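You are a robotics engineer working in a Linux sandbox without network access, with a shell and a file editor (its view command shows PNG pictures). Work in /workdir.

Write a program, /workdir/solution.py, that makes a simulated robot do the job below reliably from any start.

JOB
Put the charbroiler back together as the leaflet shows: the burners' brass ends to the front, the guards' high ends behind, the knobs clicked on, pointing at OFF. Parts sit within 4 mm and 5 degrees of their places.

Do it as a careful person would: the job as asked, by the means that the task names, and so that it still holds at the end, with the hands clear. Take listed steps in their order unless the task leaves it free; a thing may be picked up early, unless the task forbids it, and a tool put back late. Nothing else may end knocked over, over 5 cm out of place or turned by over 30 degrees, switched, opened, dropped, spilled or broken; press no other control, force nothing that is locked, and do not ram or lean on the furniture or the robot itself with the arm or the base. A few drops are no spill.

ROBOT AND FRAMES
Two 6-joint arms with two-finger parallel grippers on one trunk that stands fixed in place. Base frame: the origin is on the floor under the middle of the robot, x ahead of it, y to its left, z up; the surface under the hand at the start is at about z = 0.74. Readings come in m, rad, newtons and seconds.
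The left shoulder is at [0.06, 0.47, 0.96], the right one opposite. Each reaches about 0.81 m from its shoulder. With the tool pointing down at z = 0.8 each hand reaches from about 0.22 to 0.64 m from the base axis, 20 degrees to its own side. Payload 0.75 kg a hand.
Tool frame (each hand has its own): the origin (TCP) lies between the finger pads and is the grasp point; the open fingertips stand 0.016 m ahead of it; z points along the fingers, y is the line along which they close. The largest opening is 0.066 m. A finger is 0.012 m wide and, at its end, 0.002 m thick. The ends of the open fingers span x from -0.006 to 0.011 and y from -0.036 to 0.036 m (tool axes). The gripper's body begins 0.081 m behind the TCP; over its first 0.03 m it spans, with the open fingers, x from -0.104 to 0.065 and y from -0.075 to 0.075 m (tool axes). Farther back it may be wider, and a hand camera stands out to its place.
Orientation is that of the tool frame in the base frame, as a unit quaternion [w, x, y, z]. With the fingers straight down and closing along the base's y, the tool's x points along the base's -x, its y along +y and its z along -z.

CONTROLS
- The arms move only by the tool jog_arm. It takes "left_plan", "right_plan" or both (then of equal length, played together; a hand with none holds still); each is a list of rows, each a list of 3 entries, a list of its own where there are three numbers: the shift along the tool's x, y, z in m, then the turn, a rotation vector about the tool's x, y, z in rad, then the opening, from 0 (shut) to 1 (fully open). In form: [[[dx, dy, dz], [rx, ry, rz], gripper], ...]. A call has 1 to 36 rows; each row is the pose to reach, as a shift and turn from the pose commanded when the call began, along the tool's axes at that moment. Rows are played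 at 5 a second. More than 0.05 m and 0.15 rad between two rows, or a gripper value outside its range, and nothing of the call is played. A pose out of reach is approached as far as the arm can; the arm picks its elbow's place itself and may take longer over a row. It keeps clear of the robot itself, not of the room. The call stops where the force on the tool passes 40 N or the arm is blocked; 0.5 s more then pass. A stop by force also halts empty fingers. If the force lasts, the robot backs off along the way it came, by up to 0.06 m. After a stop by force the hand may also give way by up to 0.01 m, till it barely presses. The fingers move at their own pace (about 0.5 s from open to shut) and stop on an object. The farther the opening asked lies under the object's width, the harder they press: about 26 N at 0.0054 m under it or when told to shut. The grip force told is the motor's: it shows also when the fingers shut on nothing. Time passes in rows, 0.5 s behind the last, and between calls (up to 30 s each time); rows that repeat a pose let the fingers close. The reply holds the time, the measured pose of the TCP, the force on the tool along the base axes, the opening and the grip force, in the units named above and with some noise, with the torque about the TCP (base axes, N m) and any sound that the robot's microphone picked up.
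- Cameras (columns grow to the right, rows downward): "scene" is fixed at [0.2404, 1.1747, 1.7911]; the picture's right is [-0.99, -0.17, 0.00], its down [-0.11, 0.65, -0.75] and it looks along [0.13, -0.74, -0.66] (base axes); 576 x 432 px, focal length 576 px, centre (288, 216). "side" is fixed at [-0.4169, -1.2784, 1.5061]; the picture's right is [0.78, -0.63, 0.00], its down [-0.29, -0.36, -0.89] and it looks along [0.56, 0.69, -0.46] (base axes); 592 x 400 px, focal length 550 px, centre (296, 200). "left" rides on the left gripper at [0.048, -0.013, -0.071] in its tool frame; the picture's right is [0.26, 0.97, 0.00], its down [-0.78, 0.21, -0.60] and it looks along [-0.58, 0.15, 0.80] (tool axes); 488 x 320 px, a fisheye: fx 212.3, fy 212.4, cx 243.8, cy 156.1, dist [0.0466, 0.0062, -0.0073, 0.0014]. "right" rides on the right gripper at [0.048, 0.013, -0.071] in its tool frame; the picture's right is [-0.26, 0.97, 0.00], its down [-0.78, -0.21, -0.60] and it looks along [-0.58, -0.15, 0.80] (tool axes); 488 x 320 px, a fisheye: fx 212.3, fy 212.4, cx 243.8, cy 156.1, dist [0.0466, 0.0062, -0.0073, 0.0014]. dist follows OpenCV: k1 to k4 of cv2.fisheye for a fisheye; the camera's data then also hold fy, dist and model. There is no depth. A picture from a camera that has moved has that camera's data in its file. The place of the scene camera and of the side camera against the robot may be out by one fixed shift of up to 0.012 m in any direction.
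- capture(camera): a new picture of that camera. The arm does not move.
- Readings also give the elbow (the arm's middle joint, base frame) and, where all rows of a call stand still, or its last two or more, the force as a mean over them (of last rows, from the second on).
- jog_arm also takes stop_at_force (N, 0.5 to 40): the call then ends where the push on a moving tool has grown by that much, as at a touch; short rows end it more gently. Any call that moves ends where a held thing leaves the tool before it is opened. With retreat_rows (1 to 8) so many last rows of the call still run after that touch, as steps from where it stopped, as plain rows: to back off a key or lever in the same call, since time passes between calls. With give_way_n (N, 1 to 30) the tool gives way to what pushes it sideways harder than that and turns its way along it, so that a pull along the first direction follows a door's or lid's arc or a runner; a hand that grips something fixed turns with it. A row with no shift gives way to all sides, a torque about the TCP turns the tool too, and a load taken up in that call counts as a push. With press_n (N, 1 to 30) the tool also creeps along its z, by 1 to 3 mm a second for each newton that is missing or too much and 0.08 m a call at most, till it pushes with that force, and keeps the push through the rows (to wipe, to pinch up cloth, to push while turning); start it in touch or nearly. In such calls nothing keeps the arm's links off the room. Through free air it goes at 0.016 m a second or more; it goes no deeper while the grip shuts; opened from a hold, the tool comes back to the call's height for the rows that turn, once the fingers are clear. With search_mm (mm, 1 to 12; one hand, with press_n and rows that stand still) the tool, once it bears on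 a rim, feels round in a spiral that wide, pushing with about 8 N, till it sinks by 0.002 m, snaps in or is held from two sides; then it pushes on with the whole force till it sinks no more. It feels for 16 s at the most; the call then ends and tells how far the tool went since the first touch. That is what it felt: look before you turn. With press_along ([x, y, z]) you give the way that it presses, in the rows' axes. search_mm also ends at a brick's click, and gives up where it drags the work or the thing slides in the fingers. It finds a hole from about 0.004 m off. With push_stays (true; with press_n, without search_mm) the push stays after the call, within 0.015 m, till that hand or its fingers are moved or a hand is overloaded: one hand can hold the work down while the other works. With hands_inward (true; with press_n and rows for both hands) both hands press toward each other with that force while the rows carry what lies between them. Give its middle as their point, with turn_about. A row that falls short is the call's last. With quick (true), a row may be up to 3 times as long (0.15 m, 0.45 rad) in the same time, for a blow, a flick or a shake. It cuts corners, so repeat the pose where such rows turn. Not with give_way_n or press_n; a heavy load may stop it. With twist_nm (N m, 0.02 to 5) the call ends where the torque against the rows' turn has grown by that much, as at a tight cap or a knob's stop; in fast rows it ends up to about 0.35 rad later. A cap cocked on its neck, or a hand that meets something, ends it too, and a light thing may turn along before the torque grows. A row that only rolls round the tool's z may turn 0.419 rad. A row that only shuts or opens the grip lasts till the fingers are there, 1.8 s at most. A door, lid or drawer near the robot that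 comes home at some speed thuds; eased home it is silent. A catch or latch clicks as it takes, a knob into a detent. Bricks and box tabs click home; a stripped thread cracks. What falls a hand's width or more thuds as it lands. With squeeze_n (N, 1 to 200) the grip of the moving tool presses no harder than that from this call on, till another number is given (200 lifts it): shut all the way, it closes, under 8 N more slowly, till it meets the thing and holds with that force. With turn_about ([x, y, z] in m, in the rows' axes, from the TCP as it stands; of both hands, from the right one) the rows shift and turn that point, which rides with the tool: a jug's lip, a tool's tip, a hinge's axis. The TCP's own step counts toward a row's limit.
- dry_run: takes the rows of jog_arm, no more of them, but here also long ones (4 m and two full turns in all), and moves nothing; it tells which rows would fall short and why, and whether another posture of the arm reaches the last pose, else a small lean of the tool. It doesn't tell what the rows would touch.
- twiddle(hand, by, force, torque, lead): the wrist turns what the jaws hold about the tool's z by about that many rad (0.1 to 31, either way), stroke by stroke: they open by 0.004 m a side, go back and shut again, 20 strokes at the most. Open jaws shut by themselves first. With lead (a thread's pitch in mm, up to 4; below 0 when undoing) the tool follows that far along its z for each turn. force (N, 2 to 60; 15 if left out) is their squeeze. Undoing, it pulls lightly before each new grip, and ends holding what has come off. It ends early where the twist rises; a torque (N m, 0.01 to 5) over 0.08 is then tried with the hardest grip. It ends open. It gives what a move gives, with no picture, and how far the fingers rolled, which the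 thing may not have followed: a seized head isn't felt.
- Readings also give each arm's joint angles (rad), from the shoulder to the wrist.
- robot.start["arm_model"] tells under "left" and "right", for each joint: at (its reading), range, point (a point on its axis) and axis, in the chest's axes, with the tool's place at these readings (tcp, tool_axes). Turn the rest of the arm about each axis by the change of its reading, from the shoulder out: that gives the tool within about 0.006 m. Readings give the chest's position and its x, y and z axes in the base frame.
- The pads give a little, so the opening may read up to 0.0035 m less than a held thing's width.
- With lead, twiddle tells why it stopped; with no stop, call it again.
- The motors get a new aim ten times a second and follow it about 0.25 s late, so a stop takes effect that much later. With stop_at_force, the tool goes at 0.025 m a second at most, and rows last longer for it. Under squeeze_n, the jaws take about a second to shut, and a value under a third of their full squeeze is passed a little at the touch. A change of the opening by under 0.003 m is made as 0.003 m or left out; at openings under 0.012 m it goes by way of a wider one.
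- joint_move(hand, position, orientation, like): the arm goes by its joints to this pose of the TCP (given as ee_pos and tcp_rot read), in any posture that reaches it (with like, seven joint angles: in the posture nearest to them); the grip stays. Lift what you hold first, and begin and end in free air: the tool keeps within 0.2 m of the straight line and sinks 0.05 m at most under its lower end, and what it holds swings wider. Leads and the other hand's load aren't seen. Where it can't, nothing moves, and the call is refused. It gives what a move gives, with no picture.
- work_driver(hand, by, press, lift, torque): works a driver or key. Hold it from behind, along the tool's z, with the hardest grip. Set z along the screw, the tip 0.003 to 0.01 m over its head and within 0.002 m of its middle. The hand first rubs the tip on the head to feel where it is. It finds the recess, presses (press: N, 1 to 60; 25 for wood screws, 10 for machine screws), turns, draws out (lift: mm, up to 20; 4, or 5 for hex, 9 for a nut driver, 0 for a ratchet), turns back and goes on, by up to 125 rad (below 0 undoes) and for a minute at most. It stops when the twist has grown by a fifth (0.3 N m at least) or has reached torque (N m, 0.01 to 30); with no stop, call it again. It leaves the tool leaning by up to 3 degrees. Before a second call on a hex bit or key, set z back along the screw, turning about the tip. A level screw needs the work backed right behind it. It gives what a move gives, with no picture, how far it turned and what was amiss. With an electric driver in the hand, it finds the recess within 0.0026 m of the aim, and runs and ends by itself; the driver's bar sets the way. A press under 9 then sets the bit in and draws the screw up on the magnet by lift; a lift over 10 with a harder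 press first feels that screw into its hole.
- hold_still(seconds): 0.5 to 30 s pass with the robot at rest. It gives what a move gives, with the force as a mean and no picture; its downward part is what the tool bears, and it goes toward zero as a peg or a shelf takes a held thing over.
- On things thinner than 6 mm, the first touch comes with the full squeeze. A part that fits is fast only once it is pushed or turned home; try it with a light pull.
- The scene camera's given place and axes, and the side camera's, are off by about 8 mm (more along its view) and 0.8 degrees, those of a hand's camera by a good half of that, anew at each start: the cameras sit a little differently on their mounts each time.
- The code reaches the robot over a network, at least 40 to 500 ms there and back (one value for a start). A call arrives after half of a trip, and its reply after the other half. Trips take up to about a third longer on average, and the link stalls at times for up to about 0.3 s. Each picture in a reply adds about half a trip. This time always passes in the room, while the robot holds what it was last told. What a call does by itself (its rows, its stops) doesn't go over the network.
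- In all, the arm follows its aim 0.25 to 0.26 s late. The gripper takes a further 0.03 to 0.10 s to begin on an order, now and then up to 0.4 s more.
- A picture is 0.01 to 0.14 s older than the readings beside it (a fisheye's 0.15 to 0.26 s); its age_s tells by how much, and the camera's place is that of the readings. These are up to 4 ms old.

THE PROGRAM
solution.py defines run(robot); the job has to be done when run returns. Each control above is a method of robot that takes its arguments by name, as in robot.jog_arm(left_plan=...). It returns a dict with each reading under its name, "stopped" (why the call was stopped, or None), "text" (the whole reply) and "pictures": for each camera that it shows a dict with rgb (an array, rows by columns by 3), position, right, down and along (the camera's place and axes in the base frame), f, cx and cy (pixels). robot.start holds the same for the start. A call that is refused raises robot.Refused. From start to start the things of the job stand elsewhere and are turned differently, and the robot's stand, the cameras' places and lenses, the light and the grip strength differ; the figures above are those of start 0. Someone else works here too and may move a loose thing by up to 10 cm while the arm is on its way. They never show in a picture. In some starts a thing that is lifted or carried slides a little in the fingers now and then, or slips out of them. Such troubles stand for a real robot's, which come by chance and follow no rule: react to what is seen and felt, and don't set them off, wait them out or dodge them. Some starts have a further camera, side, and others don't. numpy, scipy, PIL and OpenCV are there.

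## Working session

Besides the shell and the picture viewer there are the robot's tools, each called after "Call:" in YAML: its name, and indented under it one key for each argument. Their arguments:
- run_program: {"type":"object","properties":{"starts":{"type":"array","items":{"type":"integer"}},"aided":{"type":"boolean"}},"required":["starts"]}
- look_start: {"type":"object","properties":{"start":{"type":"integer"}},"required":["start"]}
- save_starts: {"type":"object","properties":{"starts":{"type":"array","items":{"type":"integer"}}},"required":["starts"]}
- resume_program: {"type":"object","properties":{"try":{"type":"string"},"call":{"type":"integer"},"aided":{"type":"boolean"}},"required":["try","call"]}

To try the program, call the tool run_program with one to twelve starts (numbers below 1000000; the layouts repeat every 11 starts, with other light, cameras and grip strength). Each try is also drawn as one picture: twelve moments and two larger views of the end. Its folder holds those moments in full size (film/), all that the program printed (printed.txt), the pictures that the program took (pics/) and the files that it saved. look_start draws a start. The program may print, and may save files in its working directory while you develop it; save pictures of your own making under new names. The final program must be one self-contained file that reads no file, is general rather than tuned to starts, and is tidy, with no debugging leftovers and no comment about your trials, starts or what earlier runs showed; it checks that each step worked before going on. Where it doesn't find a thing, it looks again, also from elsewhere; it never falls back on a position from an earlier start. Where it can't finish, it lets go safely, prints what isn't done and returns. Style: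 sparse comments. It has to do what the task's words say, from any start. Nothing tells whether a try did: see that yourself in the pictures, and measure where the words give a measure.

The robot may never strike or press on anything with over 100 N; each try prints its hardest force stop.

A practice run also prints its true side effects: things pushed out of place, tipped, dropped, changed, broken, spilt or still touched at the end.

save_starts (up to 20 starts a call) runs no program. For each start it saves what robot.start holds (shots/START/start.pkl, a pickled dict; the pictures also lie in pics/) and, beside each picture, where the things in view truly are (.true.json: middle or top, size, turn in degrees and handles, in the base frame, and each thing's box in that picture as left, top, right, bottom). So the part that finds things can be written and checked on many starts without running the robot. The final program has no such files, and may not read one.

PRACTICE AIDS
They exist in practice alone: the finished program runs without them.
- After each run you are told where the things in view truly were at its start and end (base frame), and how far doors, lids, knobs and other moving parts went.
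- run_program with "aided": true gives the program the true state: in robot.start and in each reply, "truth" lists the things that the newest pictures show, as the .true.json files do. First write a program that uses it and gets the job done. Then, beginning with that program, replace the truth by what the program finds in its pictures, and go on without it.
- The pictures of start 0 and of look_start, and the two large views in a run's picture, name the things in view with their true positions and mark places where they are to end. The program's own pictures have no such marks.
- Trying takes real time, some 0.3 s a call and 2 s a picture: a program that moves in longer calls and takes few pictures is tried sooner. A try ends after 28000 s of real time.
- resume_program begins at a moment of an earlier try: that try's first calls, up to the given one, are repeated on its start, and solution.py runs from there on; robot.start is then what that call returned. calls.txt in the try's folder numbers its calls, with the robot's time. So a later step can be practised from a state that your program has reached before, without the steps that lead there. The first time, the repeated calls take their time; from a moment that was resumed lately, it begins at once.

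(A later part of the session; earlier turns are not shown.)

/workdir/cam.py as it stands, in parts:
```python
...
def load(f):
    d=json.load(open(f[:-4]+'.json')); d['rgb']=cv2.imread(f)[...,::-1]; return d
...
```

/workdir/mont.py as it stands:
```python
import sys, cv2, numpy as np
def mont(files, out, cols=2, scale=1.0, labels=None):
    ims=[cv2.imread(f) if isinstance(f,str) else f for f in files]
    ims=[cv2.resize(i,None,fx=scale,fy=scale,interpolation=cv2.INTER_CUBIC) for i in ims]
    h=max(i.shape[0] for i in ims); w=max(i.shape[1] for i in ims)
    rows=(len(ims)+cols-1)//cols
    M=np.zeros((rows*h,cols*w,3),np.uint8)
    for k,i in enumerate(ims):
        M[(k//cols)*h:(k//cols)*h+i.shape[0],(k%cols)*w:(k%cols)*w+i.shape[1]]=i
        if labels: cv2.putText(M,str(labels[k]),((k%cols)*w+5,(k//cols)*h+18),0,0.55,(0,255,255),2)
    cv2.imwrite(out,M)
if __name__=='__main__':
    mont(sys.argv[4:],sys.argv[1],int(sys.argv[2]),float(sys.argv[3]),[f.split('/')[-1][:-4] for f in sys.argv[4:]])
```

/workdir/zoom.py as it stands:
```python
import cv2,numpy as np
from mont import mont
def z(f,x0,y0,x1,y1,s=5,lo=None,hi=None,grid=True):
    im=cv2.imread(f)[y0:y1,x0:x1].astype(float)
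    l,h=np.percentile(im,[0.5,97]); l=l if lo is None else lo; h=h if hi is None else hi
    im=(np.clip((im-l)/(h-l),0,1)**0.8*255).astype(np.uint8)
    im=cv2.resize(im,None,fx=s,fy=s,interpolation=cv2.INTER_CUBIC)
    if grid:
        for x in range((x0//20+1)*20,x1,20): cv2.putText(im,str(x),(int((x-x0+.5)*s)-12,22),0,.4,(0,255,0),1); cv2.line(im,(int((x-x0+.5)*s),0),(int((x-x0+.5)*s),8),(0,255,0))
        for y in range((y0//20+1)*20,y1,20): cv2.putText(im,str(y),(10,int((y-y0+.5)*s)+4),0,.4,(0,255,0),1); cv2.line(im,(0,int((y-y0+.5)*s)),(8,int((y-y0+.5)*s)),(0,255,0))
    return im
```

View /workdir/view/a.png

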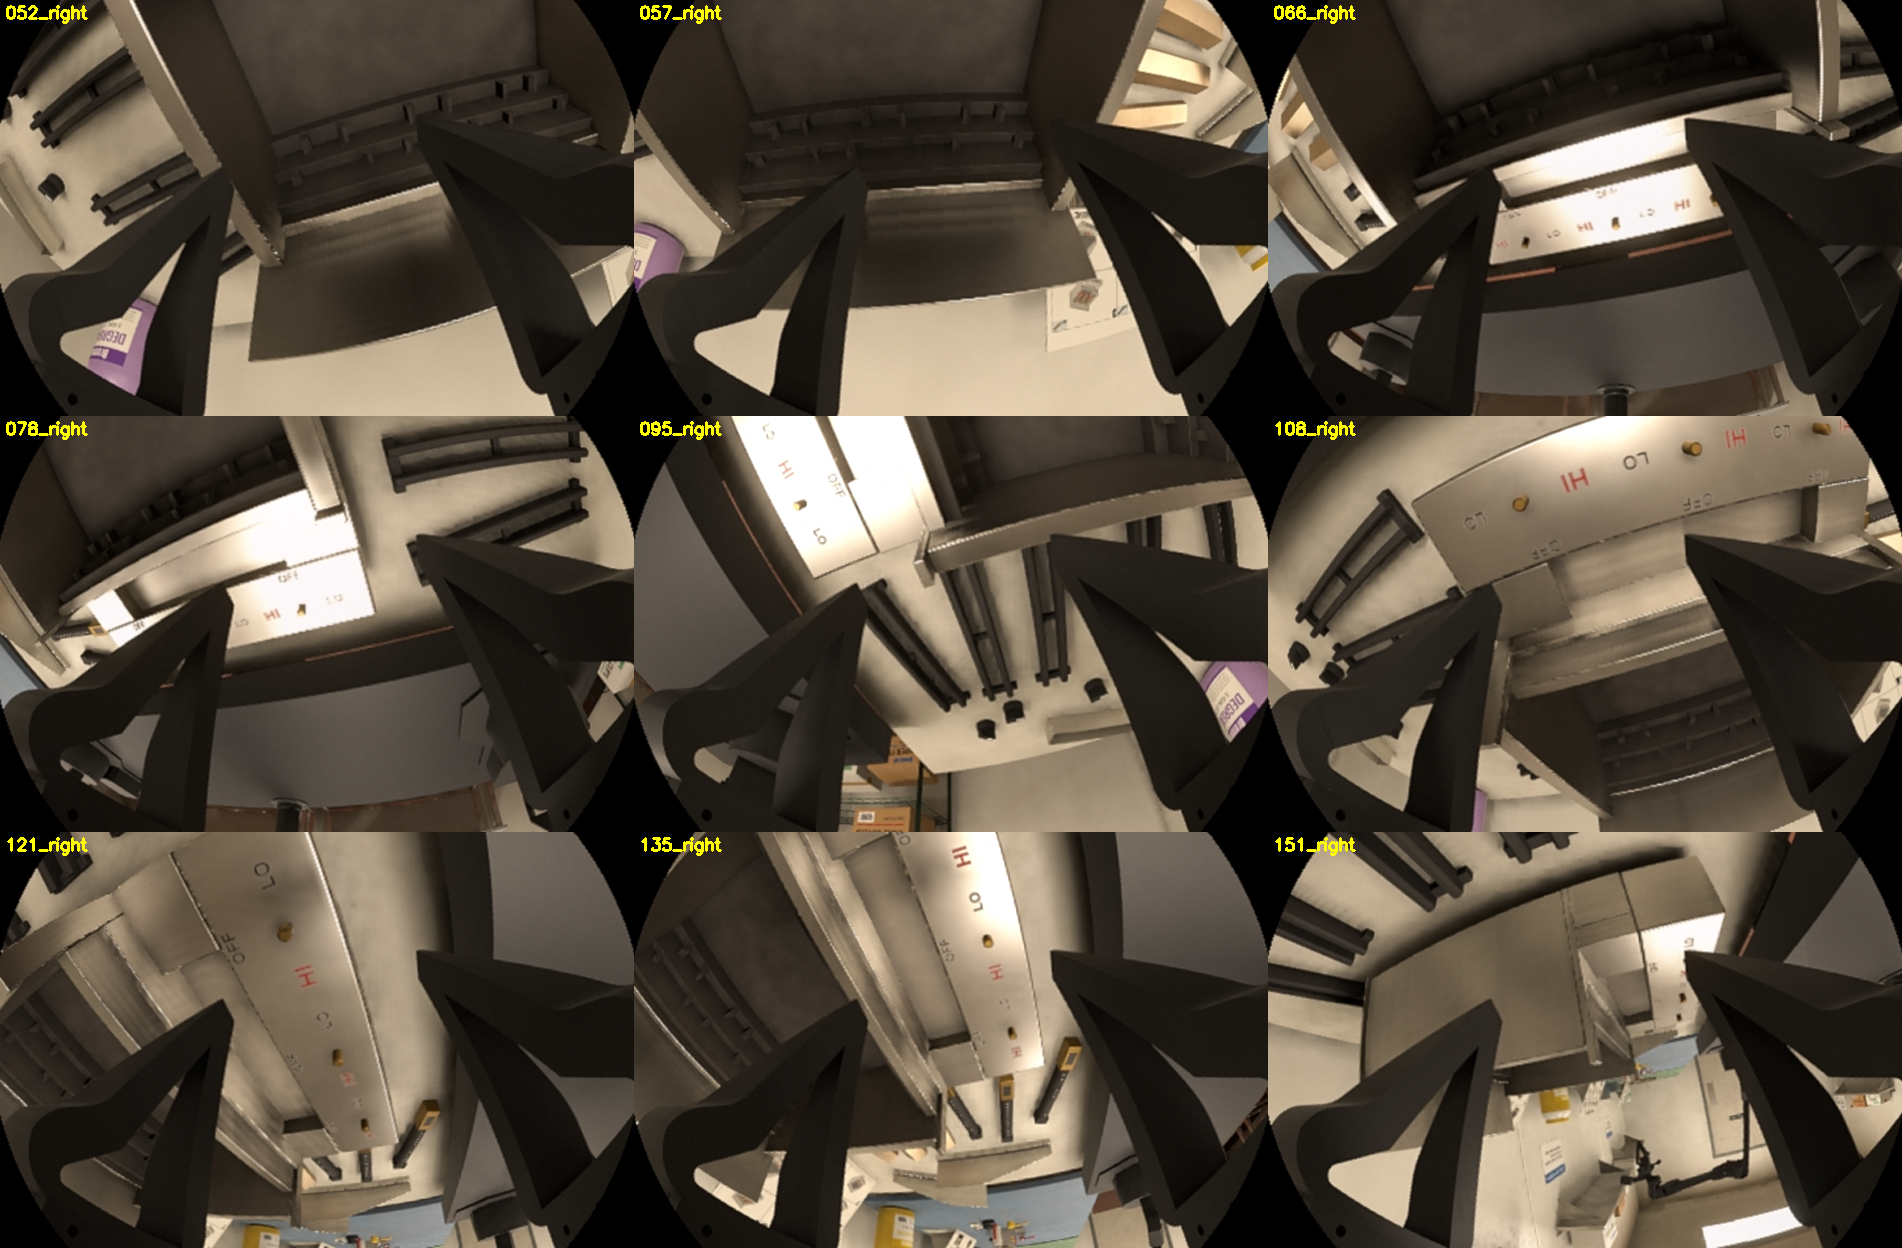

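View /workdir/view/b.png

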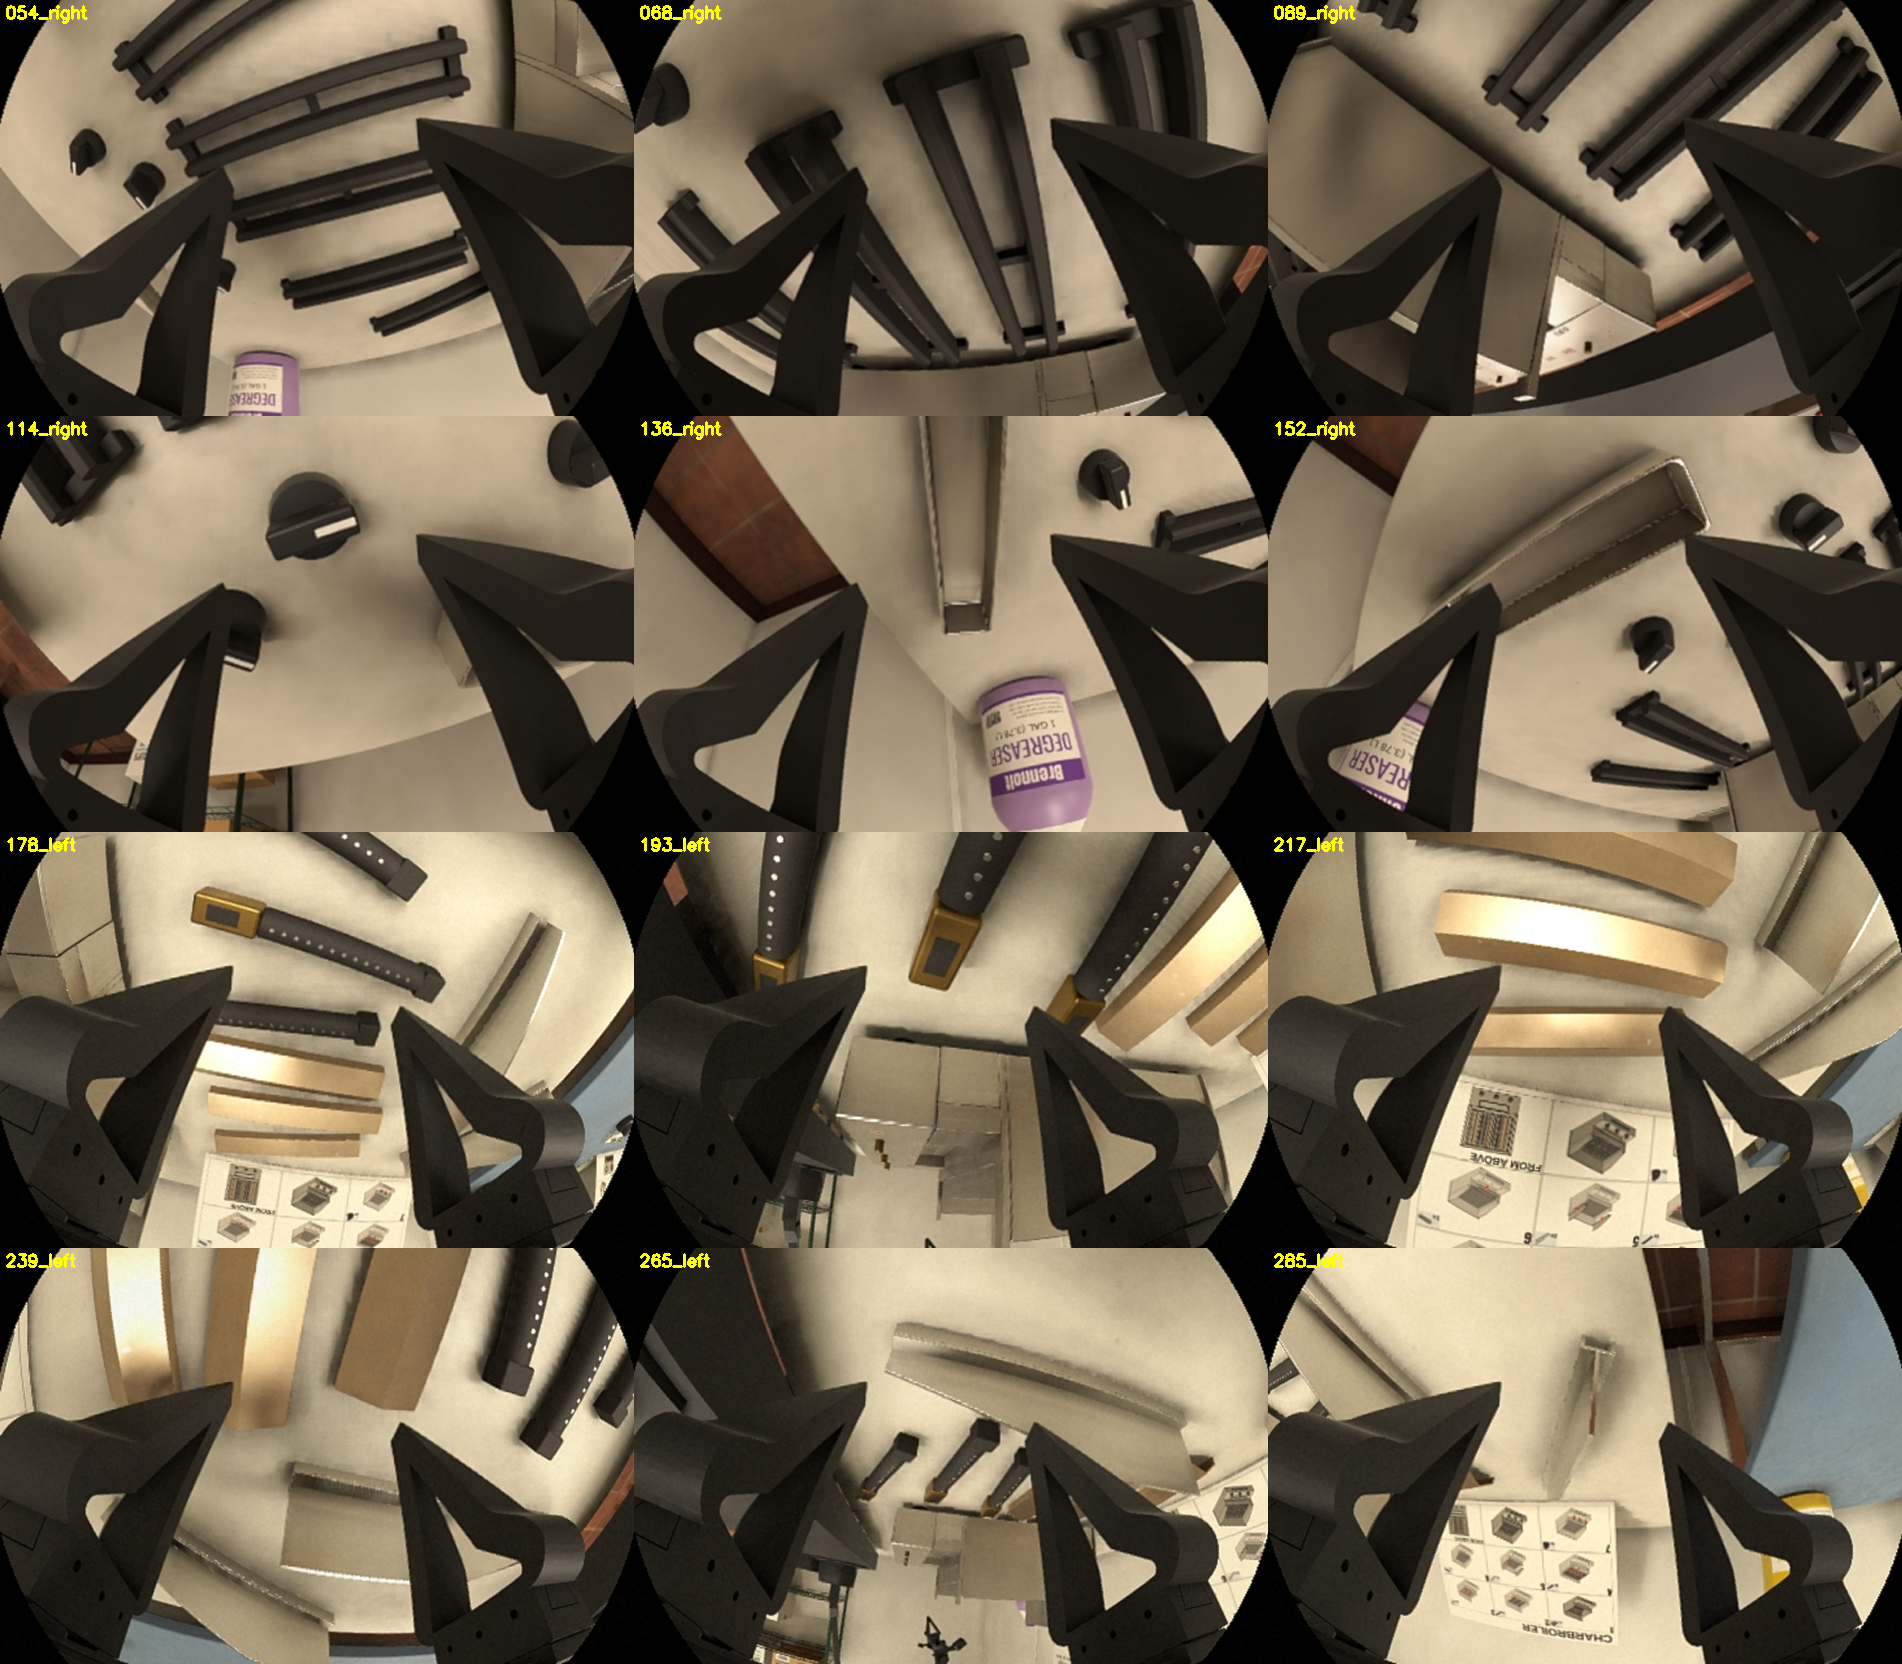

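```bash
cd /workdir; cat > t.py <<'E'
from zoom import *
d='runs/004_start0/pics/'
mont([z(d+'108_right.png',150,60,350,260,4),z(d+'108_right.png',300,0,488,160,4),z(d+'121_right.png',20,0,220,170,4),z(d+'135_right.png',170,110,350,290,4)],'view/a.png',2)
mont([z(d+'052_right.png',190,40,450,190,3,20,110),z(d+'052_right.png',150,130,280,290,3),z(d+'078_right.png',180,0,330,150,3),z(d+'151_right.png',170,10,370,210,3)],'view/b.png',2)
E
python t.py; cat shots/0/pics/000_scene.true.json 2>/dev/null | head -c 900; ls shots/0 shots/0/*; head -c 1500 ba0.py
```

```text
{"time_s": 0.0, "things": [{"name": "tube burner", "centre": [0.237, 0.181, 0.752], "size": [0.024, 0.2, 0.024], "yaw": -20.0, "tilt": 0, "foot_top_z": [0.74, 0.764], "box": [344, 235, 387, 296]}, {"name": "flame radiant", "centre": [0.477, 0.206, 0.753], "size": [0.052, 0.222, 0.027], "yaw": -3.0, "tilt": 0, "foot_top_z": [0.74, 0.767], "box": [245, 225, 289, 298]}, {"name": "tube burner", "centre": [0.328, 0.224, 0.752], "size": [0.024, 0.2, 0.024], "yaw": -9.0, "tilt": 0, "foot_top_z": [0.74, 0.764], "box": [310, 241, 343, 307]}, {"name": "flame radiant", "centre": [0.56, 0.234, 0.753], "size": [0.052, 0.222, 0.027], "yaw": 1.0, "tilt": 0, "foot_top_z": [0.74, 0.767], "box": [210, 228, 253, 299]}, {"name": "tube burner", "centre": [0.406, 0.188, 0.752], "size": [0.024, 0.2, 0.024], "yaw": 3.0, "tilt": 0, "foot_top_z": [0.74, 0.764], "box": [288, 227, 307, 291]}, {"name": "flame radianshots/0/start.pkl

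shots/0:
pics
start.pkl

shots/0/pics:
000_left.json
000_left.png
000_left.true.json
000_right.json
000_right.png
000_right.true.json
000_scene.json
000_scene.png
000_scene.true.json
000_side.json
000_side.png
000_side.true.json
exec(open('dev/xlib.py').read()); exec(open('dev/xkin.py').read())
from scipy.optimize import least_squares
st,log=pickle.load(open('runs/004_start0/log.pkl','rb'))
ids=[52,57,63,66,68,73,78,85,92,95,101,106,108,113,115,121,127,129,135,140,145,151,156]
V={}; k=0
for i,e in enumerate(log):
    if e[0]=='cap' and e[1]=='right':
        V[ids[k]]=(e[4]['pictures']['right'],log[i-1][4]); k+=1
def M(i,u,v):
    j=ids.index(i)%6; return ((u-927*(j%2)+.5)/1.9-.5,(v-608*(j//2)+.5)/1.9-.5)
N=dict(PFR='xp0,-wo,zp',PFL='xp0,wo,zp',PBR='xp1,-wo,zp',PBL='xp1,wo,zp',KFR='xp1,-kw,zp',KFL='xp1,kw,zp',KBR='xk,-kw,zp',KBL='xk,kw,zp',SR='xs,-sp,zst',SM='xs,0,zst',SL='xs,sp,zst',BTR='x5,-wo,zb',BTL='x5,wo,zb',
 L1R='x1,-w,z1',L1L='x1,w,z1',L2R='x2,-w,z2',L2L='x2,w,z2',L3R='x3,-w,z3',L3L='x3,w,z3',SBRo='x5,-wo,zs',SBRi='x5,-w,zs',F3R='-x3,-w,z3',F3L='-x3,w,z3',F4L='-x4,w,z4',F4R='-x4,-w,z4',SFRo='-x5,-wo,zs',SFRi='-x5,-w,zs',BBR='x5,-wo,z0',PFRb='xp0,-wo,z0',PBRb='xp1,-wo,z0',FFL='-x1,w,zf')
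O={108:'PFR 211 128 SR 368 128 SM 623 48 SL 815 19 PBR 287 256 PBL 877 91 KFR 409 215 KBR 441 294 KFL 805 102 KBL 801 185 SBRi 500 588 L1R 479 464 F4R 360 414',
113:'PFR 1000 238 SR 1081 241 SM 1250 153 SL 1500 67 PBR 1068 329 PBL 1642 130 KFR 1138 300 KFL 1522 162 L1R 1296 492 L1L 1590 420',
115:'PFR 160 884 PFL 861 664 SM 523 825 SL 769 758 KBR 378 990 PBL 851 808',
121:'SR 1343 757 SM 1420 943 SL 1461 1041 PFL 1507 1062 PBR 1179 643 KFR 1245 778 KBR 1170 814 KBL 1343 1047 KFL 1400 1040 PBL 1419 1073 F4R 10
```

View /workdir/view/a.png

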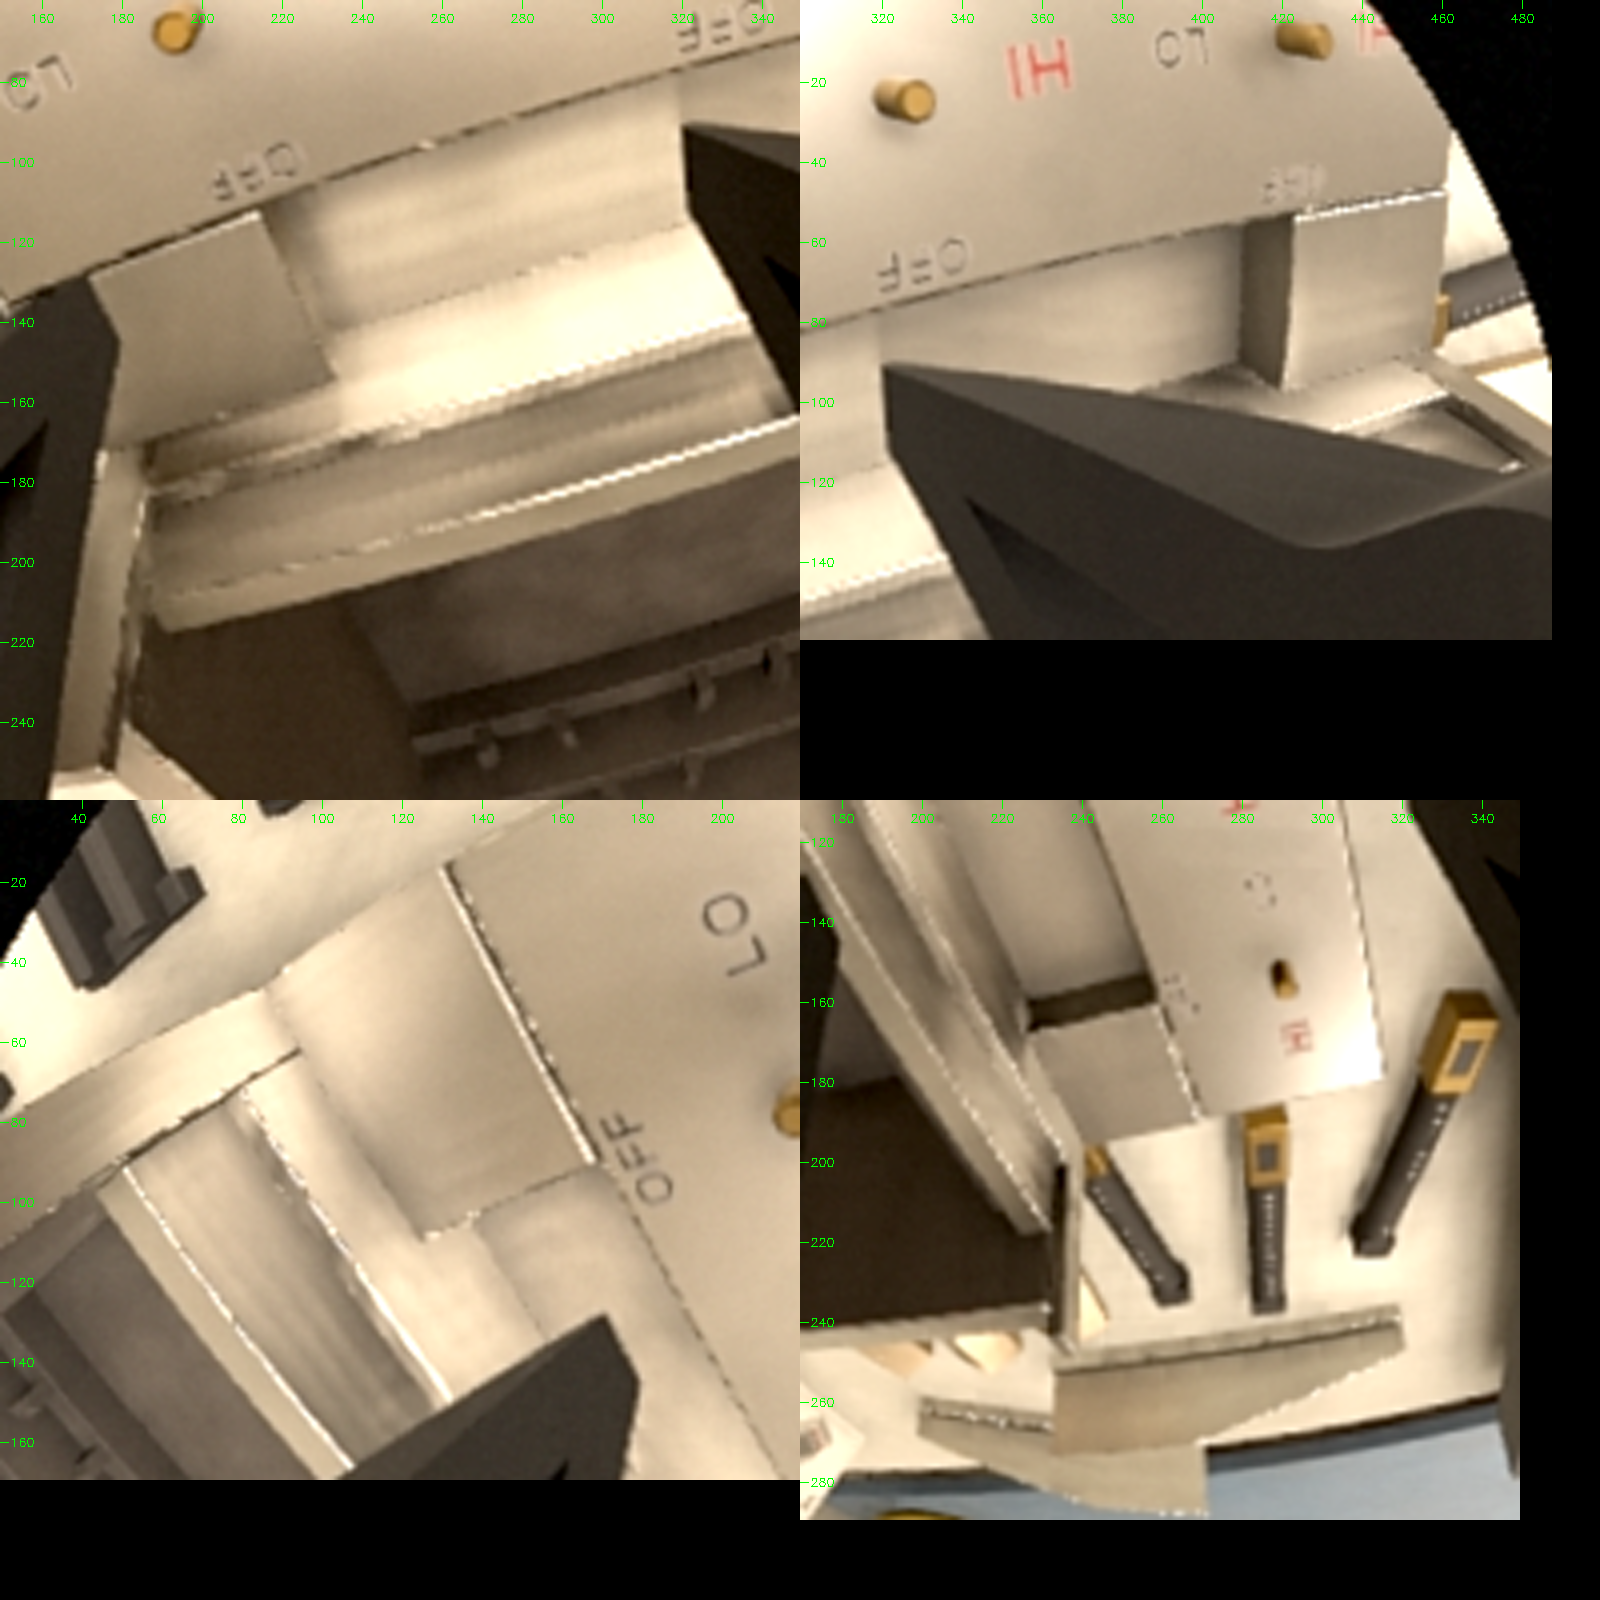

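View /workdir/view/b.png

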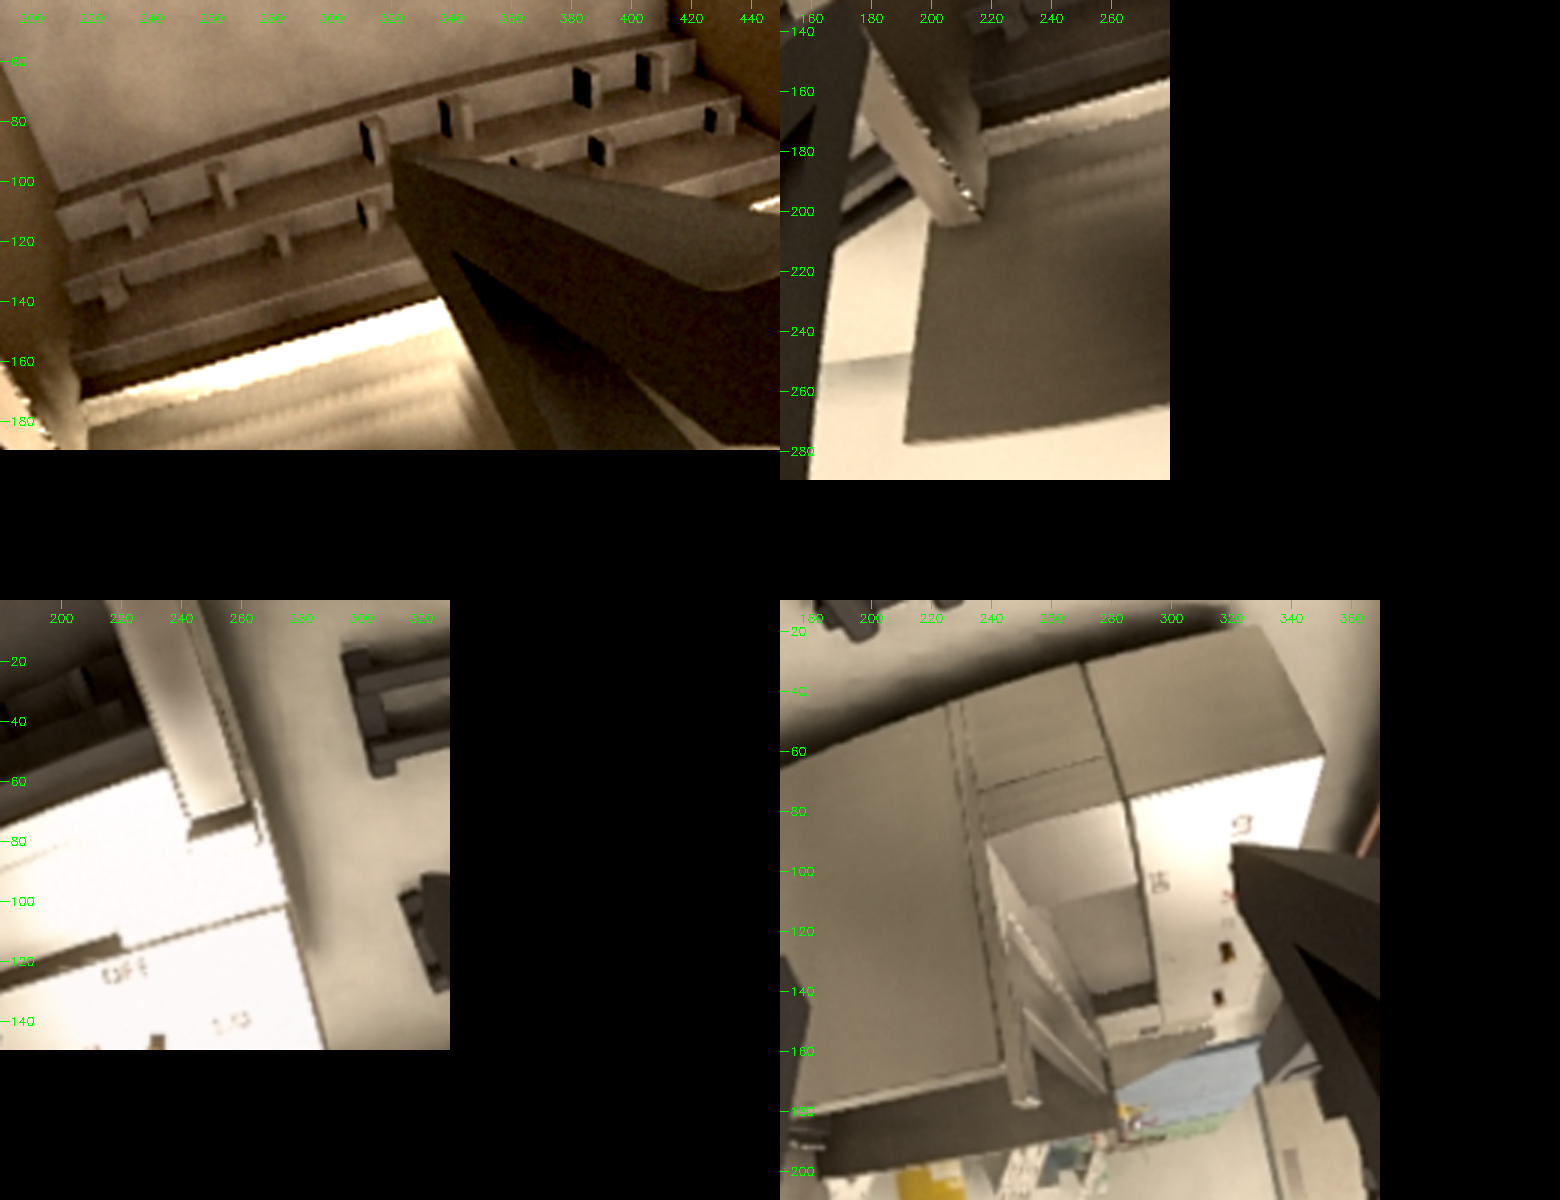

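```bash
cd /workdir; cat > t.py <<'E'
from zoom import *
d='runs/005_start0/pics/'
mont([z(d+'068_right.png',180,10,340,130,5,15,130),z(d+'068_right.png',250,160,410,280,5,15,130),z(d+'114_right.png',170,20,330,140,5,10,120),z(d+'136_right.png',300,10,460,130,5,15,130),z(d+'285_left.png',170,50,330,170,5),z(d+'239_left.png',200,20,360,140,5),z(d+'193_left.png',180,20,340,140,5),z(d+'152_right.png',220,20,380,140,5)],'view/a.png',2,.9)
E
python t.py; python - <<'E'
import json,glob
seen={}
for f in glob.glob('/workdir/shots/0/pics/*.true.json'):
    for t in json.load(open(f))['things']: seen[tuple(t['centre'])]=t
for c,t in sorted(seen.items(),key=lambda k:k[1]['name']): print(t['name'],c,t['yaw'],t['size'],t['foot_top_z'])
E
```

```text
cast iron grate (0.282, -0.463, 0.752) 10.0 [0.058, 0.244, 0.024] [0.74, 0.764]
cast iron grate (0.38, -0.46, 0.752) 0.0 [0.058, 0.244, 0.024] [0.74, 0.764]
cast iron grate (0.472, -0.457, 0.752) -2.0 [0.058, 0.244, 0.024] [0.74, 0.764]
cast iron grate (0.615, -0.456, 0.752) 2.0 [0.058, 0.244, 0.024] [0.74, 0.764]
cast iron grate (0.743, -0.365, 0.752) -160.0 [0.058, 0.244, 0.024] [0.74, 0.764]
flame radiant (0.477, 0.206, 0.753) -3.0 [0.052, 0.222, 0.027] [0.74, 0.767]
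flame radiant (0.56, 0.234, 0.753) 1.0 [0.052, 0.222, 0.027] [0.74, 0.767]
flame radiant (0.652, 0.234, 0.753) -169.0 [0.052, 0.222, 0.027] [0.74, 0.767]
gas knob (0.332, -0.68, 0.755) -136.0 [0.037, 0.037, 0.031] [0.74, 0.771]
gas knob (0.392, -0.64, 0.755) -90.0 [0.037, 0.037, 0.031] [0.74, 0.771]
grease trough (0.542, -0.752, 0.76) 164.0 [0.2, 0.044, 0.04] [0.74, 0.78]
splash guard (0.389, 0.393, 0.781) -93.0 [0.024, 0.267, 0.082] [0.74, 0.822]
splash guard (0.561, 0.514, 0.781) 57.0 [0.024, 0.267, 0.082] [0.74, 0.822]
tube burner (0.237, 0.181, 0.752) -20.0 [0.024, 0.2, 0.024] [0.74, 0.764]
tube burner (0.328, 0.224, 0.752) -9.0 [0.024, 0.2, 0.024] [0.74, 0.764]
tube burner (0.406, 0.188, 0.752) 3.0 [0.024, 0.2, 0.024] [0.74, 0.764]
```

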